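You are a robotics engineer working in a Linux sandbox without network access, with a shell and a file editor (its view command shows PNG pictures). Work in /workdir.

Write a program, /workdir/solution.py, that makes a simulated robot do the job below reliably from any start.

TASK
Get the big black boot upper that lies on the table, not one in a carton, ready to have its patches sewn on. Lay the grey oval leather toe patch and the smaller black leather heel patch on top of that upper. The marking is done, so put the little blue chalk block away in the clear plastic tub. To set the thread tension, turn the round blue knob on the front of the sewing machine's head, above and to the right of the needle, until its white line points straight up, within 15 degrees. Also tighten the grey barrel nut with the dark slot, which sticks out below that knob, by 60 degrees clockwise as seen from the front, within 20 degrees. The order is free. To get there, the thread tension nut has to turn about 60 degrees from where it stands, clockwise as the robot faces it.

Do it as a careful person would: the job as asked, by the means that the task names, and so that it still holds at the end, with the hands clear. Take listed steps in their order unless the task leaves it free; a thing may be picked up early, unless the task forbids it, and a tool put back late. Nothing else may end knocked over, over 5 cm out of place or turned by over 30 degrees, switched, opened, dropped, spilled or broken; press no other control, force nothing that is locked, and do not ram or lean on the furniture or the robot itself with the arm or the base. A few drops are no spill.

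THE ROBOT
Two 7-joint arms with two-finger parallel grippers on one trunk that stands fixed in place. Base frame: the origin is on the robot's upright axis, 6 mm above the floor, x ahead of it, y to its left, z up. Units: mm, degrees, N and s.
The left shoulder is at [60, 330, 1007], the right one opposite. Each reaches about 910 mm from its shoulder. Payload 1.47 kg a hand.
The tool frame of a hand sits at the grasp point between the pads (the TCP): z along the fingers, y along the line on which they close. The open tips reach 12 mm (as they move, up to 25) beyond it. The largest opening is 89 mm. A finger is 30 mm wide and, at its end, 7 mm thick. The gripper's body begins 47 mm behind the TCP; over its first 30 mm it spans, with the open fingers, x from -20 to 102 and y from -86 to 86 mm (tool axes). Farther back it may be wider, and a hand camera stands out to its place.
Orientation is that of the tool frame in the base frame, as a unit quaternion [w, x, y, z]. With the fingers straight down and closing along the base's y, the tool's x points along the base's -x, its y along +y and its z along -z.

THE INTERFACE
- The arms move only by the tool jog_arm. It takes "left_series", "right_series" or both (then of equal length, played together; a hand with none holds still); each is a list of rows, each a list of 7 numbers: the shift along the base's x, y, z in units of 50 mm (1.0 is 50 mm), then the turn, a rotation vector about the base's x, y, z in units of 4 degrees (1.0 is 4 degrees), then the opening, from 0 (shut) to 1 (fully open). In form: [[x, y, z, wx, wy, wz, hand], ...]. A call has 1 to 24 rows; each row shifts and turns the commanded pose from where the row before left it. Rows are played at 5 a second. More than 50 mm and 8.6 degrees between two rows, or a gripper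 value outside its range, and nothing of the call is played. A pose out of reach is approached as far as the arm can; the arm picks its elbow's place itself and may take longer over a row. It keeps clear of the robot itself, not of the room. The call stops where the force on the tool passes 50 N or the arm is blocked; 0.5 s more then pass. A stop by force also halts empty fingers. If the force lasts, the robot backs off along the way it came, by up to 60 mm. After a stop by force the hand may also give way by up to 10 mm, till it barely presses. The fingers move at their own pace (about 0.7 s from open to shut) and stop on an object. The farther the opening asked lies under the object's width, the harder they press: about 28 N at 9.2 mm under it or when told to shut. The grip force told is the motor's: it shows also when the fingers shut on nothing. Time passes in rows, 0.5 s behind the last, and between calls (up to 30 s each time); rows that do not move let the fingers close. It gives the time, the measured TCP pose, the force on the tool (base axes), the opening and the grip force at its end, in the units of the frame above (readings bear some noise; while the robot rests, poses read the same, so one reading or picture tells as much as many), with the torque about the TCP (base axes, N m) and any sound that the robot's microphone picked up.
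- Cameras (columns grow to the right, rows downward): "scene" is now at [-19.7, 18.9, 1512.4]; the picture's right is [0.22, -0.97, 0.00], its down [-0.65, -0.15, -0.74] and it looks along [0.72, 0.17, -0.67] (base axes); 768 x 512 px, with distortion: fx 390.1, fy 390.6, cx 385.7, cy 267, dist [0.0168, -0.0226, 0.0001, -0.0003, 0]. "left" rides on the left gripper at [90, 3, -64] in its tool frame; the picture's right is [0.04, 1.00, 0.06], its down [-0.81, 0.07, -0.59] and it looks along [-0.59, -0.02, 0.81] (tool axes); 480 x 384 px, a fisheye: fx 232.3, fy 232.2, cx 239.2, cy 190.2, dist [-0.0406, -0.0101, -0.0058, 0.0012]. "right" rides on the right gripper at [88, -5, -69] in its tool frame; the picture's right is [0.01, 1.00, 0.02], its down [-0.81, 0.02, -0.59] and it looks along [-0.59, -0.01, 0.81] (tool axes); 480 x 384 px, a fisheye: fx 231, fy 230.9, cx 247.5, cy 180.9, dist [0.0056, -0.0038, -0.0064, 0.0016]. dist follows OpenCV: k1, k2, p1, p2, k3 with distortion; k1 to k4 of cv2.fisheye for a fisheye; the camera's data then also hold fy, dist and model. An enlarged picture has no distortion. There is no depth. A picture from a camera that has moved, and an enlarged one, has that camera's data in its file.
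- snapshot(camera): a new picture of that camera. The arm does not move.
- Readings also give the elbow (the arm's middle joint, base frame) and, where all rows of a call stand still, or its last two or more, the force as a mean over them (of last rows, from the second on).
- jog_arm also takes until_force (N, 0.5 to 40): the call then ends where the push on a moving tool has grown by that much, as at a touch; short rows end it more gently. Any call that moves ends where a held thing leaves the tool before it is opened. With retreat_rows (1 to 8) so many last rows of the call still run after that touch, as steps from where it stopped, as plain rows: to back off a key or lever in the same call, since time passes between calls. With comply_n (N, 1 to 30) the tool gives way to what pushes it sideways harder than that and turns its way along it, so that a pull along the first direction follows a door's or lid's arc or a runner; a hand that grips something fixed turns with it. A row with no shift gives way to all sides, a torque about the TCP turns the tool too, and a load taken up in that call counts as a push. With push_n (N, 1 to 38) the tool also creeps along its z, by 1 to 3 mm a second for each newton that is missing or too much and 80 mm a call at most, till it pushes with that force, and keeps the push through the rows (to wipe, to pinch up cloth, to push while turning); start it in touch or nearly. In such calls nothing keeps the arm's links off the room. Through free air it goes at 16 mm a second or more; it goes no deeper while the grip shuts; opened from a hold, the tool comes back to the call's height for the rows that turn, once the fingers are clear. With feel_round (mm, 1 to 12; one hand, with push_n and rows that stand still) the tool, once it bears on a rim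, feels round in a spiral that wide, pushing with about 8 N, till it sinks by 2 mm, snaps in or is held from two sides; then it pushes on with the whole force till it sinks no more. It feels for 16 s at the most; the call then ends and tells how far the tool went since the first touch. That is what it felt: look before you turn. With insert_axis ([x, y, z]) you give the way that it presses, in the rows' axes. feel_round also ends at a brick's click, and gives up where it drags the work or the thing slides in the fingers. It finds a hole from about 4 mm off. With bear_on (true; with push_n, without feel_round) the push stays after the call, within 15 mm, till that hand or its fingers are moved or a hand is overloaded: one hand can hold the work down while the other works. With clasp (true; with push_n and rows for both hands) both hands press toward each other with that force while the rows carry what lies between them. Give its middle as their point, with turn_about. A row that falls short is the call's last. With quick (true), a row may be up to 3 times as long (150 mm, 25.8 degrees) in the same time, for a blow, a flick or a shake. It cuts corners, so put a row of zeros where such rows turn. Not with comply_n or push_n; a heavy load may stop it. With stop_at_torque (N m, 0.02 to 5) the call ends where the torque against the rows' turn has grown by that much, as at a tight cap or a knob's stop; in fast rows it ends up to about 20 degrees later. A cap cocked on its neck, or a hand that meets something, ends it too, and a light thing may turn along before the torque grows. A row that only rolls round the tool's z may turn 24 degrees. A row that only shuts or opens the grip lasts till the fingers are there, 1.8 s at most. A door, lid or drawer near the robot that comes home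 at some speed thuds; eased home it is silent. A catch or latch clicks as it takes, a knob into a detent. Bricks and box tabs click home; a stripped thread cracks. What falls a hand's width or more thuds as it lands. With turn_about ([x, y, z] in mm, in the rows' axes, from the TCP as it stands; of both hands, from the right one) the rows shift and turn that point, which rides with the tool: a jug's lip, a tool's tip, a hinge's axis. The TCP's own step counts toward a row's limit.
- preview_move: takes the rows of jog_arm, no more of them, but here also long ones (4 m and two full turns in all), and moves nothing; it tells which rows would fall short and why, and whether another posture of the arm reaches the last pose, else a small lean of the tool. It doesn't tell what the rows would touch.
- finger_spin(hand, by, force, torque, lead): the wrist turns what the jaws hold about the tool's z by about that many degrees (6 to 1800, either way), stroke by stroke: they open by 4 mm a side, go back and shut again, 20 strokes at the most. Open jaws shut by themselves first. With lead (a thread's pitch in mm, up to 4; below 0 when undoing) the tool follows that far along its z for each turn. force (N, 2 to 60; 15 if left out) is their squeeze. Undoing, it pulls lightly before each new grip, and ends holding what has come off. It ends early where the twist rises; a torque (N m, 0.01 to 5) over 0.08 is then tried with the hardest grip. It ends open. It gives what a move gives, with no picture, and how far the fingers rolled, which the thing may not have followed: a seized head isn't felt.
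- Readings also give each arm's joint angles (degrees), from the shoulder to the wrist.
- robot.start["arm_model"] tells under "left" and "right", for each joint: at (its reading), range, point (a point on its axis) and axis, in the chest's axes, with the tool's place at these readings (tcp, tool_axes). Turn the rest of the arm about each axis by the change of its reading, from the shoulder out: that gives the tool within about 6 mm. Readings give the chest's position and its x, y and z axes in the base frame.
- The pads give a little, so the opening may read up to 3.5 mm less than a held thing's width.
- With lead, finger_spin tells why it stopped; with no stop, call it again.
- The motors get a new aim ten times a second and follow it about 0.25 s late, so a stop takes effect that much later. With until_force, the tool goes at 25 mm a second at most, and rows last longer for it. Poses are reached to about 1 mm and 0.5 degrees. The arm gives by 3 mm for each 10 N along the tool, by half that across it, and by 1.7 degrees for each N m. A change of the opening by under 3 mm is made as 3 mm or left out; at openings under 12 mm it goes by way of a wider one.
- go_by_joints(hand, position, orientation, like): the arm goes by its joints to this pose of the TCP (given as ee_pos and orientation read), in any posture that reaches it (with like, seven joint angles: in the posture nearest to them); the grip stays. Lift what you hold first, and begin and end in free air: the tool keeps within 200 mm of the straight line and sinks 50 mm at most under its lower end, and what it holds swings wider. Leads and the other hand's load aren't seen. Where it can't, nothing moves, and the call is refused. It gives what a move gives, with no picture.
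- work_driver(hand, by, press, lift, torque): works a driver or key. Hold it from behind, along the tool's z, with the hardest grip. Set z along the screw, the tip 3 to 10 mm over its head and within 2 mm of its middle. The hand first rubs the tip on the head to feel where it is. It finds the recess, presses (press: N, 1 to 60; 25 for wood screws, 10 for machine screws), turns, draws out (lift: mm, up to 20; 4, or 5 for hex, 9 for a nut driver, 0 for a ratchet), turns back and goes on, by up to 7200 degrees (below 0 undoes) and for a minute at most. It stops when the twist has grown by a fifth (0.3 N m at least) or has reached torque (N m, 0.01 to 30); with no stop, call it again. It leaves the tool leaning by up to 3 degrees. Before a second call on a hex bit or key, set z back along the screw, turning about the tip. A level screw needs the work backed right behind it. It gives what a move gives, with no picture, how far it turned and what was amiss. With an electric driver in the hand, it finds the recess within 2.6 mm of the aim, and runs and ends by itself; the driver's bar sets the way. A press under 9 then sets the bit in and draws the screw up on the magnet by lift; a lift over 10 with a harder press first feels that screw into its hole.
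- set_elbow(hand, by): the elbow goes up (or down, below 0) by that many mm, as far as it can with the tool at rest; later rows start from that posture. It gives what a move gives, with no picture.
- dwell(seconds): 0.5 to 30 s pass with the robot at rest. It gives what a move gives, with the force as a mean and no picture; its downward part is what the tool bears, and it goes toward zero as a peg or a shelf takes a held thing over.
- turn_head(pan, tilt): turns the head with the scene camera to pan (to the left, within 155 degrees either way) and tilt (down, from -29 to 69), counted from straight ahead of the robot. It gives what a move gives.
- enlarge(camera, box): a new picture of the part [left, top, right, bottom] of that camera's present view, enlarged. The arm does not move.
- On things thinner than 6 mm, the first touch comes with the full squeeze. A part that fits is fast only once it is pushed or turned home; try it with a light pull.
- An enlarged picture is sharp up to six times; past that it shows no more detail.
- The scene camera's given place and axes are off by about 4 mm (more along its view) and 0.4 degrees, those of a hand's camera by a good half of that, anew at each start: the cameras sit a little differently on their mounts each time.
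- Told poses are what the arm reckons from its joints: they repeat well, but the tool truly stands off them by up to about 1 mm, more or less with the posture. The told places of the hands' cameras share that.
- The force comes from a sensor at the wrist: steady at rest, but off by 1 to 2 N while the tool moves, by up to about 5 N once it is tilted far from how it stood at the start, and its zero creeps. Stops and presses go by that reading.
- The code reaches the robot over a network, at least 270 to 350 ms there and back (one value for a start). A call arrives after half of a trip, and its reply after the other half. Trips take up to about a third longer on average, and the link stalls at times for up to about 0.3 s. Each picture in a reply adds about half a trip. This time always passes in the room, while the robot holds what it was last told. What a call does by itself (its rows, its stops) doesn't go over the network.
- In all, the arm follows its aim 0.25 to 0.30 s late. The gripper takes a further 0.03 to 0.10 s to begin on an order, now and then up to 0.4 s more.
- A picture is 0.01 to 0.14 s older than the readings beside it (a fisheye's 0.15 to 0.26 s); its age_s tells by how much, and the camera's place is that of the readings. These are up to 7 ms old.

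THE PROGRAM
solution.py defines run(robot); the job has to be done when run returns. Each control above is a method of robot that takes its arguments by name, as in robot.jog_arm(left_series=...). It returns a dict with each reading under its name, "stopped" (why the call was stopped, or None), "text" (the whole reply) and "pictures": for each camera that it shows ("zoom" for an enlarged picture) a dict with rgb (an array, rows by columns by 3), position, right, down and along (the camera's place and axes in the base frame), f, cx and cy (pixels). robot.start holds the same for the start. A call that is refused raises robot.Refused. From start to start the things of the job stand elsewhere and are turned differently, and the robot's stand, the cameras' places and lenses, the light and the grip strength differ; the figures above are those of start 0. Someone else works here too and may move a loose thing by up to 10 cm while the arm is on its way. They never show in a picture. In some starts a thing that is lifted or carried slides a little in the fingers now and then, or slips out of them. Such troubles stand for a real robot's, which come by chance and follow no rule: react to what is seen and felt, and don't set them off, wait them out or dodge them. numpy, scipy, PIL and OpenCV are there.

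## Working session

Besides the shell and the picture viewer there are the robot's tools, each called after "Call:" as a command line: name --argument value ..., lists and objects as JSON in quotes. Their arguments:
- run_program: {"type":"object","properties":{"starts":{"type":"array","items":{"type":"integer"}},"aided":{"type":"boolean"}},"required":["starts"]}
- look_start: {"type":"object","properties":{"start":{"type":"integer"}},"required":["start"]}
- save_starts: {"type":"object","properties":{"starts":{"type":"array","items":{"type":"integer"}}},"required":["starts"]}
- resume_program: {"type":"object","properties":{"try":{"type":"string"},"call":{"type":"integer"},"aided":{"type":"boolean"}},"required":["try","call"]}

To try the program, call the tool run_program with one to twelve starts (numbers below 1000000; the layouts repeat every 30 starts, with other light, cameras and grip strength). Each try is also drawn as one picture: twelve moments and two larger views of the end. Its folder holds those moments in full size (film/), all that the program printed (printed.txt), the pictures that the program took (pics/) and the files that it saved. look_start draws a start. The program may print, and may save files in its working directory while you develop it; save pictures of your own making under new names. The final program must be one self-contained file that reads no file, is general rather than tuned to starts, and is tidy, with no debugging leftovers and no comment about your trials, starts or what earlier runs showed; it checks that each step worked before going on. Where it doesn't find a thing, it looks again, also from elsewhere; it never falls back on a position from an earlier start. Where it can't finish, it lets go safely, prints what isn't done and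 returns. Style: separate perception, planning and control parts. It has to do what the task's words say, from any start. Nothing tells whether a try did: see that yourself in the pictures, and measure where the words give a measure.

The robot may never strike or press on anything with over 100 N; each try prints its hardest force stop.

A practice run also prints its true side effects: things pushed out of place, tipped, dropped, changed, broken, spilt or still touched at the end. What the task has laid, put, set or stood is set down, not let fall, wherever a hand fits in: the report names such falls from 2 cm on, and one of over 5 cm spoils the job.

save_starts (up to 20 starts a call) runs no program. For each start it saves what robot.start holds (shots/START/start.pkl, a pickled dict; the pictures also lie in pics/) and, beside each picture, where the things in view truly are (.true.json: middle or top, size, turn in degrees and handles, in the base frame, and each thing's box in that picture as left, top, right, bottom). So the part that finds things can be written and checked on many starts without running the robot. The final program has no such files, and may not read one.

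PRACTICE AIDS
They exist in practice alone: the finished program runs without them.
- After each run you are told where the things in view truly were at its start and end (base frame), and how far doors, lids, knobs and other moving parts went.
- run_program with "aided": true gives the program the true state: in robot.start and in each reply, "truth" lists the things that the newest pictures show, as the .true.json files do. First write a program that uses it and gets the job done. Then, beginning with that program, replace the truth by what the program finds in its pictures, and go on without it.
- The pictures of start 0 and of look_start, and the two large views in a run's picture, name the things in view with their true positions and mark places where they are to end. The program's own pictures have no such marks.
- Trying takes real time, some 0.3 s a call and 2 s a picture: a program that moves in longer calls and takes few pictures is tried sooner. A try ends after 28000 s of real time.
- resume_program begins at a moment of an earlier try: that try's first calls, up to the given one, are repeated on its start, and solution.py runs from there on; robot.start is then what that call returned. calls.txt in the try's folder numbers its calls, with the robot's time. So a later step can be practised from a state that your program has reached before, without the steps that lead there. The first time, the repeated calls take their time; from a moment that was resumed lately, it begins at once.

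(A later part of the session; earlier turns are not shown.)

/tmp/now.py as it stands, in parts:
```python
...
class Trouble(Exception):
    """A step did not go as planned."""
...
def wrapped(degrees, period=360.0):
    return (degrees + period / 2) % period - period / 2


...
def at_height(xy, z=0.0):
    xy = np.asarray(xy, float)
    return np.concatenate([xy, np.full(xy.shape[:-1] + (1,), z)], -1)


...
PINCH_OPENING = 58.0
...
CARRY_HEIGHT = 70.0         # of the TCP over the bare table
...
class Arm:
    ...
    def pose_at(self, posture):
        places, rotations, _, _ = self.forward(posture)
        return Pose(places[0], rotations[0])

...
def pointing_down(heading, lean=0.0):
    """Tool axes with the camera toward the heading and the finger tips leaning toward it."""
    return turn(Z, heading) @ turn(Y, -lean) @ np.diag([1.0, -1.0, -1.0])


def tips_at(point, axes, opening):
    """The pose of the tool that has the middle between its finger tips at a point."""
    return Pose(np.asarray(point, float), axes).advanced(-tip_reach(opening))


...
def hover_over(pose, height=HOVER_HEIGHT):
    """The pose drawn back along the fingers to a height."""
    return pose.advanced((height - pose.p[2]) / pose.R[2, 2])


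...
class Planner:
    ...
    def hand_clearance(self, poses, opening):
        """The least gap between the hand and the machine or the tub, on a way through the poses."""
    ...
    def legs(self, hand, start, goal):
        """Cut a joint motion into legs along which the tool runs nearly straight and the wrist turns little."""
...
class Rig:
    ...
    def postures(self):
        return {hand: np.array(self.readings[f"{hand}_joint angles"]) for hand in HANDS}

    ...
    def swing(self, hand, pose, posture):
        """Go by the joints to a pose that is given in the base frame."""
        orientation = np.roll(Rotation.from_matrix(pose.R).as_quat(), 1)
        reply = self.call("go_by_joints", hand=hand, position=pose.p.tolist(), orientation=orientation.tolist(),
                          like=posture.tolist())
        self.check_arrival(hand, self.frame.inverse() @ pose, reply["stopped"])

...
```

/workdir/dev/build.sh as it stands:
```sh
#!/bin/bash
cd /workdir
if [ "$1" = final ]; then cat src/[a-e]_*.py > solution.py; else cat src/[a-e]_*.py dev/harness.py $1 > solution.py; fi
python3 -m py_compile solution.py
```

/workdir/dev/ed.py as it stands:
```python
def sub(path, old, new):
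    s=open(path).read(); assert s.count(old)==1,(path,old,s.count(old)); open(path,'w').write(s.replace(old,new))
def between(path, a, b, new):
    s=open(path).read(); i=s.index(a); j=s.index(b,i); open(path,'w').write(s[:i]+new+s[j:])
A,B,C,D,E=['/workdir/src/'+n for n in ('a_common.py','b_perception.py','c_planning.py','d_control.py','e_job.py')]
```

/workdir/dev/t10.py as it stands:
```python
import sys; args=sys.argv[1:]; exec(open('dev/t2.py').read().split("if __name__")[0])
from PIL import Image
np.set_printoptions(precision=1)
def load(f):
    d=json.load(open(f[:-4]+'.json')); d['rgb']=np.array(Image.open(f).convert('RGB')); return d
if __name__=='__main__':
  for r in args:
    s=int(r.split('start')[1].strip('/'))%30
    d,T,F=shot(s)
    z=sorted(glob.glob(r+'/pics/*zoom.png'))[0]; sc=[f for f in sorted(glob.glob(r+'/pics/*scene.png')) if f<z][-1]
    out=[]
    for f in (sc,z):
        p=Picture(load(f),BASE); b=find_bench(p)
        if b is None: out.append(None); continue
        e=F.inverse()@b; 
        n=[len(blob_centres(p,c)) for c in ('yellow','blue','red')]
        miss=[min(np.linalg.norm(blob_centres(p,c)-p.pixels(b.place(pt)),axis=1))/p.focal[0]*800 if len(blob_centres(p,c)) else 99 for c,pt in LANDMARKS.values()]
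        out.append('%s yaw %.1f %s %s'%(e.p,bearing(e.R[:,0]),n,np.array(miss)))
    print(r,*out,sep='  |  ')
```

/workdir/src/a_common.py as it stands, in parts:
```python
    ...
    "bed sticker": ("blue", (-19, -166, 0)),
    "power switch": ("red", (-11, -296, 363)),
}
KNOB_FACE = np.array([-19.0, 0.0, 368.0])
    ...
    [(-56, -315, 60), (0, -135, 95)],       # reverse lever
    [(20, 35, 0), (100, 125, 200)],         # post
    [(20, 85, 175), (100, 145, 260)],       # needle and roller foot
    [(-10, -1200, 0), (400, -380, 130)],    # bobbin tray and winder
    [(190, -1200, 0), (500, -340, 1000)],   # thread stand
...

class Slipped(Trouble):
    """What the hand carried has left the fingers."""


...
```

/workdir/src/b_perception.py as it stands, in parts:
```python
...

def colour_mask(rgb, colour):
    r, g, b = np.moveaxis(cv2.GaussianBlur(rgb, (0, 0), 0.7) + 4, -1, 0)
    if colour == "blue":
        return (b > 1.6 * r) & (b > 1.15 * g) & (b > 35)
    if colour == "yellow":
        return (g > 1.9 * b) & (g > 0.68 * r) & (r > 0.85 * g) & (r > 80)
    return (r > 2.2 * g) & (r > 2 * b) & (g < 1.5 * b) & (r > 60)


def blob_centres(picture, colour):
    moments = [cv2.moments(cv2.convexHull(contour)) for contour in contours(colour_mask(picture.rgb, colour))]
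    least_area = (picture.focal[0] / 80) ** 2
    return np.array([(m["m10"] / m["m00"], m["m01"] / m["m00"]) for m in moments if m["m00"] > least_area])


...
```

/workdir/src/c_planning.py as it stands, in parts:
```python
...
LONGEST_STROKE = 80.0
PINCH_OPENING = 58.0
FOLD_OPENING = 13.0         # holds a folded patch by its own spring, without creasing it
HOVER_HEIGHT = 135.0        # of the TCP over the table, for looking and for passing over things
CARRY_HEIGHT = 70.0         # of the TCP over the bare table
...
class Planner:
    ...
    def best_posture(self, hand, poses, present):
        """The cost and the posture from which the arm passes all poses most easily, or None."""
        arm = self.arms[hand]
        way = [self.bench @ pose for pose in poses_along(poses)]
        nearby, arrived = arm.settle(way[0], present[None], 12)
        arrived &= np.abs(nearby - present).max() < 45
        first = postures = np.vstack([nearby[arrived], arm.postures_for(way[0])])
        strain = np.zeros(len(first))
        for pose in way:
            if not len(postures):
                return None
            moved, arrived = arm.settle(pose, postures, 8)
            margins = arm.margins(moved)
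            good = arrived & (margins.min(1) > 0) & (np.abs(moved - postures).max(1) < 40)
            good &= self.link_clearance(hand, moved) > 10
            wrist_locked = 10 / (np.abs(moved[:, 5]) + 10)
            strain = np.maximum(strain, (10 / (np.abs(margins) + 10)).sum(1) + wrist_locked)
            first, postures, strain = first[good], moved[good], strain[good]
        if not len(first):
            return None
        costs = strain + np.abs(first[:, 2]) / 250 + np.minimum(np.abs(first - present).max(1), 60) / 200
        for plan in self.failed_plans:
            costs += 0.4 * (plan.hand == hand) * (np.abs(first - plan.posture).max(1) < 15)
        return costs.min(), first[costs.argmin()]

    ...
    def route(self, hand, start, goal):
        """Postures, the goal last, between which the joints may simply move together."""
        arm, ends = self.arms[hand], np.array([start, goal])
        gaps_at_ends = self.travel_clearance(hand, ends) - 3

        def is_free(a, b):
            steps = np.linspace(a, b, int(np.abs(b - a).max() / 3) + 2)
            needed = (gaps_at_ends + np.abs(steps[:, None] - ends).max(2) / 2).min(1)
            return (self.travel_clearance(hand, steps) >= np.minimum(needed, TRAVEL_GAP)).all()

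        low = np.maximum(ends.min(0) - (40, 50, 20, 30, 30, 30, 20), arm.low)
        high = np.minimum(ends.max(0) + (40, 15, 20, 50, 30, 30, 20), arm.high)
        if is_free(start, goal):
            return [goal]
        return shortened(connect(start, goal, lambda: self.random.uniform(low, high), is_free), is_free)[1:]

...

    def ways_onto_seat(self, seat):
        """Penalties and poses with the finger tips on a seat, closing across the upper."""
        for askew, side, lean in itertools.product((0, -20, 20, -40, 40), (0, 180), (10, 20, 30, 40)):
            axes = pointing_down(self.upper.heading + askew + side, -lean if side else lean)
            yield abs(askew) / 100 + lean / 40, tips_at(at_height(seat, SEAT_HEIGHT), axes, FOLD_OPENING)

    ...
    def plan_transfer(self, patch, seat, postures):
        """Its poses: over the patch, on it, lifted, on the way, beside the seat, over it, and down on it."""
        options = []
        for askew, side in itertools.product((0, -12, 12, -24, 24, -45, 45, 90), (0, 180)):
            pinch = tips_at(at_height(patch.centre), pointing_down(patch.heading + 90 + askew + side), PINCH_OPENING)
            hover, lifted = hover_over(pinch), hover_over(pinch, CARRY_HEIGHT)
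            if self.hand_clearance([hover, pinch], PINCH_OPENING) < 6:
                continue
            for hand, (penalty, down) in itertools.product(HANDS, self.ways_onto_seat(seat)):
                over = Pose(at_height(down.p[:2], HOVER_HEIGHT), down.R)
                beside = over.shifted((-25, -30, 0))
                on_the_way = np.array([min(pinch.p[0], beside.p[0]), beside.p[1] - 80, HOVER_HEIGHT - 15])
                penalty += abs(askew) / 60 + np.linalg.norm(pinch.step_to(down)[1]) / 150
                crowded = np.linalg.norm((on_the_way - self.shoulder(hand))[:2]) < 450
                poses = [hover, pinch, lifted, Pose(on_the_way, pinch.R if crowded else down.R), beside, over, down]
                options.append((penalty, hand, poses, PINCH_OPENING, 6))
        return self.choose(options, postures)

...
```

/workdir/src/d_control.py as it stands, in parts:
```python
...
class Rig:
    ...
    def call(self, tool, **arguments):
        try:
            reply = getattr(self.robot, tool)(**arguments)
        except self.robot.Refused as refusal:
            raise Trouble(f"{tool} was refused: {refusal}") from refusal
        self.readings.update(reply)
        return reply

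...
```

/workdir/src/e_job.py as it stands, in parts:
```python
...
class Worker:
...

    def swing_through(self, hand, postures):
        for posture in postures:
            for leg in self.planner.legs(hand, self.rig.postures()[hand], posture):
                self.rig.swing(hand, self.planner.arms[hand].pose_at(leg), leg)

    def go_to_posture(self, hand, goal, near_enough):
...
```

```bash
cd /workdir && cp -r src src_v3 && python3 - <<'E'
import sys; sys.path.insert(0,'dev')
from ed import *
sub(A,'''    "power switch": ("red", (-11, -296, 363)),
''','''    "back-tack key": ("blue", (-9, -257, 361)),
    "power switch": ("red", (-11, -296, 363)),
''')
sub(A,'''    [(20, 35, 0), (100, 125, 200)],         # post
''','''    [(20, 35, 0), (100, 125, 200)],         # post
    [(0, 25, 0), (110, 125, 40)],           # its foot
''')
sub(A,'''class Slipped(Trouble):
''','''class Refusal(Trouble):
    """The robot did not take a call; nothing has moved."""


class Slipped(Trouble):
''')
sub(D,'raise Trouble(f"{tool} was refused','raise Refusal(f"{tool} was refused')
between(B,'def colour_mask(','def blob_centres','''def without_cast(rgb):
    """The colours scaled so that the picture's light and pale parts are grey."""
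    grey = rgb.mean(-1)
    tints = rgb / grey[..., None]
    pale = (np.ptp(tints, axis=-1) < 0.4) & (grey >= np.percentile(grey, 70))
    return rgb / np.median(tints[pale], axis=0) if pale.any() else rgb


def colour_mask(rgb, colour):
    r, g, b = np.moveaxis(without_cast(cv2.GaussianBlur(rgb, (0, 0), 0.7) + 4), -1, 0)
    if colour == "blue":
        return (b > 1.55 * r) & (b > 1.15 * g) & (b > 35)
    if colour == "yellow":
        return (g > 1.7 * b) & (g > 0.72 * r) & (r > 0.85 * g) & (r > 70)
    return (r > 1.9 * g) & (r > 1.8 * b) & (g < 2 * b) & (r > 60)


''')
sub(C,'''            wrist_locked = 10 / (np.abs(moved[:, 5]) + 10)
            strain = np.maximum(strain, (10 / (np.abs(margins) + 10)).sum(1) + wrist_locked)
''','''            wrist_bent_back = 10 / (np.maximum(moved[:, 5], 0) + 10)
            strain = np.maximum(strain, (10 / (np.abs(margins) + 10)).sum(1) + wrist_bent_back)
''')
sub(C,'ends.min(0) - (40, 50, 20, 30, 30, 30, 20)','ends.min(0) - (40, 50, 20, 30, 30, 10, 20)')
between(C,'    def ways_onto_seat','    def ways_onto_seat','''    def ways_to_pinch(self, patch):
        """Penalties and poses with the finger tips on a patch. Close to the machine, the hand gives way to it."""
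        for askew, side in itertools.product((0, -12, 12, -24, 24, -45, 45, 90), (0, 180)):
            heading = wrapped(patch.heading + 90 + askew + side)
            for back, lean in ((0, 0), (10, 0), (10, 20)):
                axes = pointing_down(heading, lean if abs(heading) < 90 else -lean)
                pinch = tips_at(at_height(patch.centre - (back, 0)), axes, PINCH_OPENING)
                if self.hand_clearance([hover_over(pinch), pinch], PINCH_OPENING) >= PINCH_GAP:
                    yield abs(askew) / 60 + back / 30 + lean / 25, pinch
                    break

''')
between(C,'''        for askew, side in itertools.product((0, -12, 12, -24, 24, -45, 45, 90), (0, 180)):
            pinch = tips_at(at_height(patch.centre), ''','''            for hand, (penalty, down)''','''        for pinch_penalty, pinch in self.ways_to_pinch(patch):
            hover, lifted = hover_over(pinch), hover_over(pinch, CARRY_HEIGHT)
''')
sub(C,'penalty += abs(askew) / 60 + np.linalg','penalty += pinch_penalty + np.linalg')
sub(C,'options.append((penalty, hand, poses, PINCH_OPENING, 6))','options.append((penalty, hand, poses, PINCH_OPENING, PINCH_GAP))')
sub(C,'''PINCH_OPENING = 58.0
''','''PINCH_OPENING = 58.0
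PINCH_GAP = 6.0             # between the machine and a hand that fetches a patch
''')
sub(E,'''    def swing_through(self, hand, postures):
        for posture in postures:
            for leg in self.planner.legs(hand, self.rig.postures()[hand], posture):
                self.rig.swing(hand, self.planner.arms[hand].pose_at(leg), leg)
''','''    def swing_to(self, hand, posture, splits=2):
        """A leg that the robot refuses is tried in two halves."""
        try:
            self.rig.swing(hand, self.planner.arms[hand].pose_at(posture), posture)
        except Refusal:
            if not splits:
                raise
            for aim in ((self.rig.postures()[hand] + posture) / 2, posture):
                self.swing_to(hand, aim, splits - 1)

    def swing_through(self, hand, postures):
        for posture in postures:
            for leg in self.planner.legs(hand, self.rig.postures()[hand], posture):
                self.swing_to(hand, leg)
''')
E
dev/build.sh; python3 dev/t10.py runs/018_start* runs/019_start* runs/020_start* | sed 's/\[[0-9, ]*\]//g' | cut -c1-170; nproc
```

```text
runs/018_start1  |  [12.7 -4.   3.6] yaw -0.2  [1.5 1.7 0.9 1.3 0.2 1.2]  |  [11.8 -4.5  4.2] yaw -0.3  [1.8 1.3 1.  1.5 0.3 1.4]
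runs/018_start10  |  [ 8.4 -2.1 -3.8] yaw -0.1  [2.9 0.3 1.4 2.8 1.2 1.2]  |  [10.  -3.4 -6. ] yaw -0.4  [2.6 0.4 1.4 2.4 0.4 1.1]
runs/018_start15  |  [ 6.8 -2.  -0.3] yaw -0.2  [1.6 0.9 1.  1.2 0.4 1.2]  |  [ 5.2 -2.4  0.6] yaw -0.3  [1.7 0.9 0.8 1.4 0.5 1.2]
runs/018_start2  |  [-2.9 -1.6  0.3] yaw -0.1  [2.  0.7 1.1 0.6 0.4 0.7]  |  [-5.2 -1.8  1.5] yaw -0.1  [2.1 0.5 1.2 0.7 0.4 0.9]
runs/018_start5  |  [ 8.2 -3.4 -1. ] yaw 0.0  [1.4 1.9 0.6 1.6 0.4 0.7]  |  [ 7.2 -4.6 -0.8] yaw 0.2  [1.5 2.2 0.4 1.4 0.5 0.9]
runs/018_start6  |  [ 5.3 -4.8 -2.2] yaw -0.0  [2.4 0.6 1.4 0.7 0.3 1.1]  |  [ 4.5 -5.5 -2.5] yaw -0.1  [1.9 0.7 1.1 0.5 0.4 0.9]
runs/019_start15  |  [ 6.8 -2.  -0.3] yaw -0.2  [1.6 0.9 1.  1.2 0.4 1.2]  |  [ 5.2 -2.4  0.6] yaw -0.3  [1.7 0.9 0.8 1.4 0.5 1.2]
runs/019_start2  |  [-4.2 -1.4  0.8] yaw -0.0  [2.3 0.7 1.6 0.5 0.3 0.8]  |  [-5.3 -1.9  1.5] yaw -0.1  [2.2 0.6 1.2 0.6 0.4 0.9]
runs/019_start5  |  [ 8.2 -3.4 -1. ] yaw 0.0  [1.4 1.9 0.6 1.6 0.4 0.7]  |  [ 7.2 -4.6 -0.8] yaw 0.2  [1.5 2.2 0.4 1.4 0.5 0.9]
runs/019_start7  |  [ 2.1 -2.1  1.8] yaw -0.8  [1.8 1.4 0.6 1.9 0.6 1.2]  |  [ 4.  -2.5 -0.4] yaw -0.7  [1.7 0.8 1.  0.9 0.2 1. ]
runs/020_start11  |  [-4.  -3.3  3.1] yaw -0.1  [1.7 1.1 1.  1.2 0.4 1.3]  |  [-4.1 -3.7  2.6] yaw -0.3  [1.6 0.9 0.6 0.8 0.1 1. ]
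runs/020_start12  |  [ 4.6 -6.6 -2.6] yaw 0.4  [1.6 3.5 0.5 1.5 0.6 1. ]  |  [ 3.7 -6.1 -2.1] yaw 0.3  [1.9 2.3 0.5 1.1 0.9 0.8]
runs/020_start13  |  [ 7.4 -0.4 -2.6] yaw 0.4  [1.1 0.6 0.9 1.  0.4 1.1]  |  [ 6.6 -1.  -2.2] yaw 0.2  [1.7 1.  0.7 0.8 0.2 0.9]
runs/020_start14  |  [-2.1 -6.2  4.1] yaw -0.1  [2.7 1.2 0.8 1.  0.4 1.2]  |  [-2.4 -6.4  3.6] yaw -0.1  [2.2 0.8 0.8 0.8 0.5 1.2]
runs/020_start16  |  [10.8 -1.7  1.4] yaw -0.3  [2.  1.3 1.  2.2 0.4 1.6]  |  [11.5 -1.8  0.3] yaw -0.3  [2.1 1.  1.3 1.5 0.4 1.3]
runs/020_start17  |  [ 8.4 -0.9 -1.1] yaw 0.0  [1.6 0.8 0.7 0.8 0.4 0.5]  |  [ 6.8 -1.2 -0.4] yaw -0.2  [1.6 0.5 0.9 0.9 0.2 1. ]
runs/020_start18  |  [3.3 1.5 1.2] yaw 0.7  [1.5 1.6 0.3 1.2 0.1 0.9]  |  [3.  1.3 1. ] yaw 0.7  [1.6 1.3 0.4 0.9 0.3 0.8]
runs/020_start19  |  [ 7.9 -0.7 -6.2] yaw -0.3  [1.7 0.7 0.8 0.9 0.5 0.8]  |  [ 6.5 -0.8 -6. ] yaw -0.1  [1.8 0.7 0.7 0.8 0.3 0.9]
runs/020_start8  |  [4.3 8.7 0.3] yaw -0.6  [1.8 0.2 1.3 1.9 0.8 1.8]  |  [3.8 8.6 0.2] yaw -0.7  [1.7 0.1 1.5 1.7 0.7 1.2]
runs/020_start9  |  [10.  -2.  -4.6] yaw 0.3  [1.4 1.8 1.1 1.6 0.3 1.1]  |  [11.5 -2.6 -6.2] yaw 0.1  [1.3 1.6 0.3 1.  0.3 0.8]
2
```

```bash
cd /workdir && export OMP_NUM_THREADS=1; seq 0 19 | xargs -P 4 -I{} sh -c 'python3 dev/t2.py {} > /tmp/p{}.txt 2>&1'; cat /tmp/p[0-9]*.txt | grep -e knob -e nut -e TROUBLE -e Error | sort -n | cut -c1-110; cat /tmp/p[0-9]*.txt | grep -e toe | sort -n | cut -c1-110
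```

```text
0 knob left [  49.    7.    0.  116. -115.   57.   85.] (h-90 l90) (h-90 l90) 2 2.8s
0 nut right [  47.    8.    0.  126. -123.   60.   98.] (h90 l90) (h90 l90) 3 2.5s
1 knob left [  50.    6.    0.  116. -114.   56.   84.] (h-90 l90) (h-90 l90) 2 1.8s
1 nut right [  47.    5.    0.  128. -121.   61.   96.] (h90 l90) (h90 l90) 3 2.6s
2 knob left [  13.  -45.    0.  161. -104.   63.   74.] (h-90 l90) (h-90 l90) 3 4.5s
2 nut left [  16.  -35.    0.  153.  -76.   75. -114.] (h127 l71) (h118 l88) 3 4.0s
3 knob left [  45.   10.    0.  111. -114.   56.   84.] (h-90 l90) (h-90 l90) 2 1.4s
3 nut left [  42.   10.    0.  123. -122.   60.   96.] (h-90 l90) (h-90 l90) 2 2.6s
4 knob left [  50.   27.    0.   88. -111.   52.   76.] (h-90 l90) (h-90 l90) 2 1.9s
4 nut left [  48.   24.    0.  101. -120.   55.   90.] (h-90 l90) (h-90 l90) 2 2.8s
5 knob left [  51.    6.    0.  115. -116.   54.   85.] (h-90 l90) (h-90 l90) 2 2.3s
5 nut right [  48.    3.    0.  130. -117.   64.   94.] (h90 l90) (h90 l90) 4 2.4s
6 knob left [  45.    1.    0.  122. -116.   57.   86.] (h-90 l90) (h-90 l90) 2 2.4s
6 nut right [  50.   13.    0.  119. -122.   59.   96.] (h90 l90) (h90 l90) 3 2.4s
7 knob left [  51.    2.    0.  121. -116.   56.   86.] (h-90 l90) (h-90 l90) 2 2.2s
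7 nut right [  51.    6.    0.  128. -117.   64.   95.] (h90 l90) (h90 l90) 3 2.7s
8 knob left [  53.   11.    0.  109. -109.   60.   80.] (h-90 l90) (h-90 l90) 2 1.9s
8 nut left [  51.   10.    0.  121. -117.   63.   92.] (h-90 l90) (h-90 l90) 2 2.8s
9 knob left [  54.   14.    0.  105. -108.   61.   79.] (h-90 l90) (h-90 l90) 2 1.6s
9 nut left [  52.   13.    0.  118. -115.   64.   91.] (h-90 l90) (h-90 l90) 2 2.3s
10 knob left [ 71.  26.   0.  92. -98.  76.  74.] (h-90 l90) (h-90 l90) 2 1.8s
10 nut left [  70.   23.    0.  106. -101.   77.   86.] (h-90 l90) (h-90 l90) 2 1.8s
11 knob left [  55.   12.    0.  109. -110.   61.   82.] (h-90 l90) (h-90 l90) 2 1.9s
11 nut left [  53.   12.    0.  121. -117.   64.   94.] (h-90 l90) (h-90 l90) 2 2.5s
12 knob left [  56.   17.    0.  101. -112.   56.   80.] (h-90 l90) (h-90 l90) 2 2.1s
12 nut left [  54.   16.    0.  114. -120.   59.   93.] (h-90 l90) (h-90 l90) 2 2.6s
13 knob left [  51.   -4.    0.  128. -112.   61.   85.] (h-90 l90) (h-90 l90) 3 2.3s
13 nut right [  55.    8.    0.  126. -119.   63.   96.] (h90 l90) (h90 l90) 3 2.6s
14 knob left [  58.   -2.    0.  126. -106.   68.   82.] (h-90 l90) (h-90 l90) 3 2.3s
14 nut left [  57.   -3.    0.  138. -111.   70.   94.] (h-90 l90) (h-90 l90) 2 2.5s
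15 knob left [  18.  -37.    0.  146.  -71.   85. -120.] (h127 l71) (h118 l88) 3 4.6s
15 nut left [  18.  -22.    0.  158.  -84.   96. -133.] (h118 l90) (h125 l108) 4 4.2s
16 knob left [  50.   11.    0.  111. -114.   57.   85.] (h-90 l90) (h-90 l90) 2 1.8s
16 nut left [  48.   11.    0.  123. -122.   60.   97.] (h-90 l90) (h-90 l90) 2 2.1s
17 knob left [  47.    6.    0.  117. -112.   60.   84.] (h-90 l90) (h-90 l90) 3 2.5s
17 nut left [  45.    6.    0.  129. -119.   63.   96.] (h-90 l90) (h-90 l90) 2 2.6s
18 knob left [  60.    2.    0.  120. -106.   66.   81.] (h-90 l90) (h-90 l90) 3 1.9s
18 nut left [  58.    0.    0.  133. -112.   68.   92.] (h-90 l90) (h-90 l90) 2 2.6s
19 knob left [  57.    3.    0.  122. -110.   64.   84.] (h-90 l90) (h-90 l90) 3 1.6s
19 nut left [  55.    2.    0.  133. -116.   66.   96.] (h-90 l90) (h-90 l90) 2 1.6s
0 toe right [ -39.   21.   50.  112.  -19.   56. -160.] (h-180 l0) (h-164 l20) 2 5.4s
1 toe right [ -18.   11.   25.  116.   -6.   54. -157.] (h168 l0) (h-164 l20) 2 5.9s
2 toe left [  50.   27.  -50.  103.   24.   61. -142.] (h-180 l0) (h176 l10) 4 5.9s
3 toe right [ -32.   34.   50.   96.  -29.   64. -158.] (h-180 l0) (h-164 l30) 2 8.0s
4 toe right [ -46.   31.   50.   98.  -26.   63. -165.] (h-180 l0) (h-164 l20) 2 8.3s
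5 toe right [ -21.    6.   25.  122.   -3.   53. -157.] (h168 l0) (h-164 l20) 2 6.5s
6 toe right [ -31.   27.   50.  106.  -24.   59. -156.] (h-180 l0) (h-164 l30) 2 7.9s
7 toe right [ -17.    8.   25.  121.   -4.   52. -156.] (h168 l0) (h-164 l20) 2 5.5s
8 toe right [ -43.   19.   50.  112.  -17.   57. -155.] (h168 l0) (h-164 l20) 1 6.3s
9 toe right [ -23.   15.   25.  111.   -7.   56. -164.] (h168 l0) (h176 l10) 1 6.0s
10 toe right [ 35.   0. -50. 131.   0.  49. 162.] (h-180 l0) (h-144 l20) 1 10.4s
11 toe right [ -46.   16.   50.  117.  -15.   53. -157.] (h168 l0) (h176 l10) 1 5.9s
12 toe right [ -55.    8.   50.  122.   -8.   53. -162.] (h168 l0) (h176 l10) 3 6.8s
13 toe right [ -34.   16.   50.  117.  -15.   54. -160.] (h-180 l0) (h-164 l20) 2 6.3s
14 toe right [ -15.    5.   25.  125.   -2.   51. -162.] (h168 l0) (h176 l10) 2 5.7s
15 toe left [  49.   19.  -50.  115.   18.   54. -138.] (h-180 l0) (h176 l10) 4 6.8s
16 toe right [ -42.   21.   50.  113.  -20.   55. -162.] (h-180 l0) (h-164 l20) 2 6.1s
17 toe right [ -32.   30.   50.  101.  -26.   61. -159.] (h-180 l0) (h-164 l30) 2 6.6s
18 toe right [   5.   -0.    0.  128.   -0.   52. -165.] (h168 l0) (h176 l10) 2 5.3s
19 toe right [ -19.    4.   25.  127.   -2.   50. -161.] (h168 l0) (h176 l10) 2 2.5s
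```

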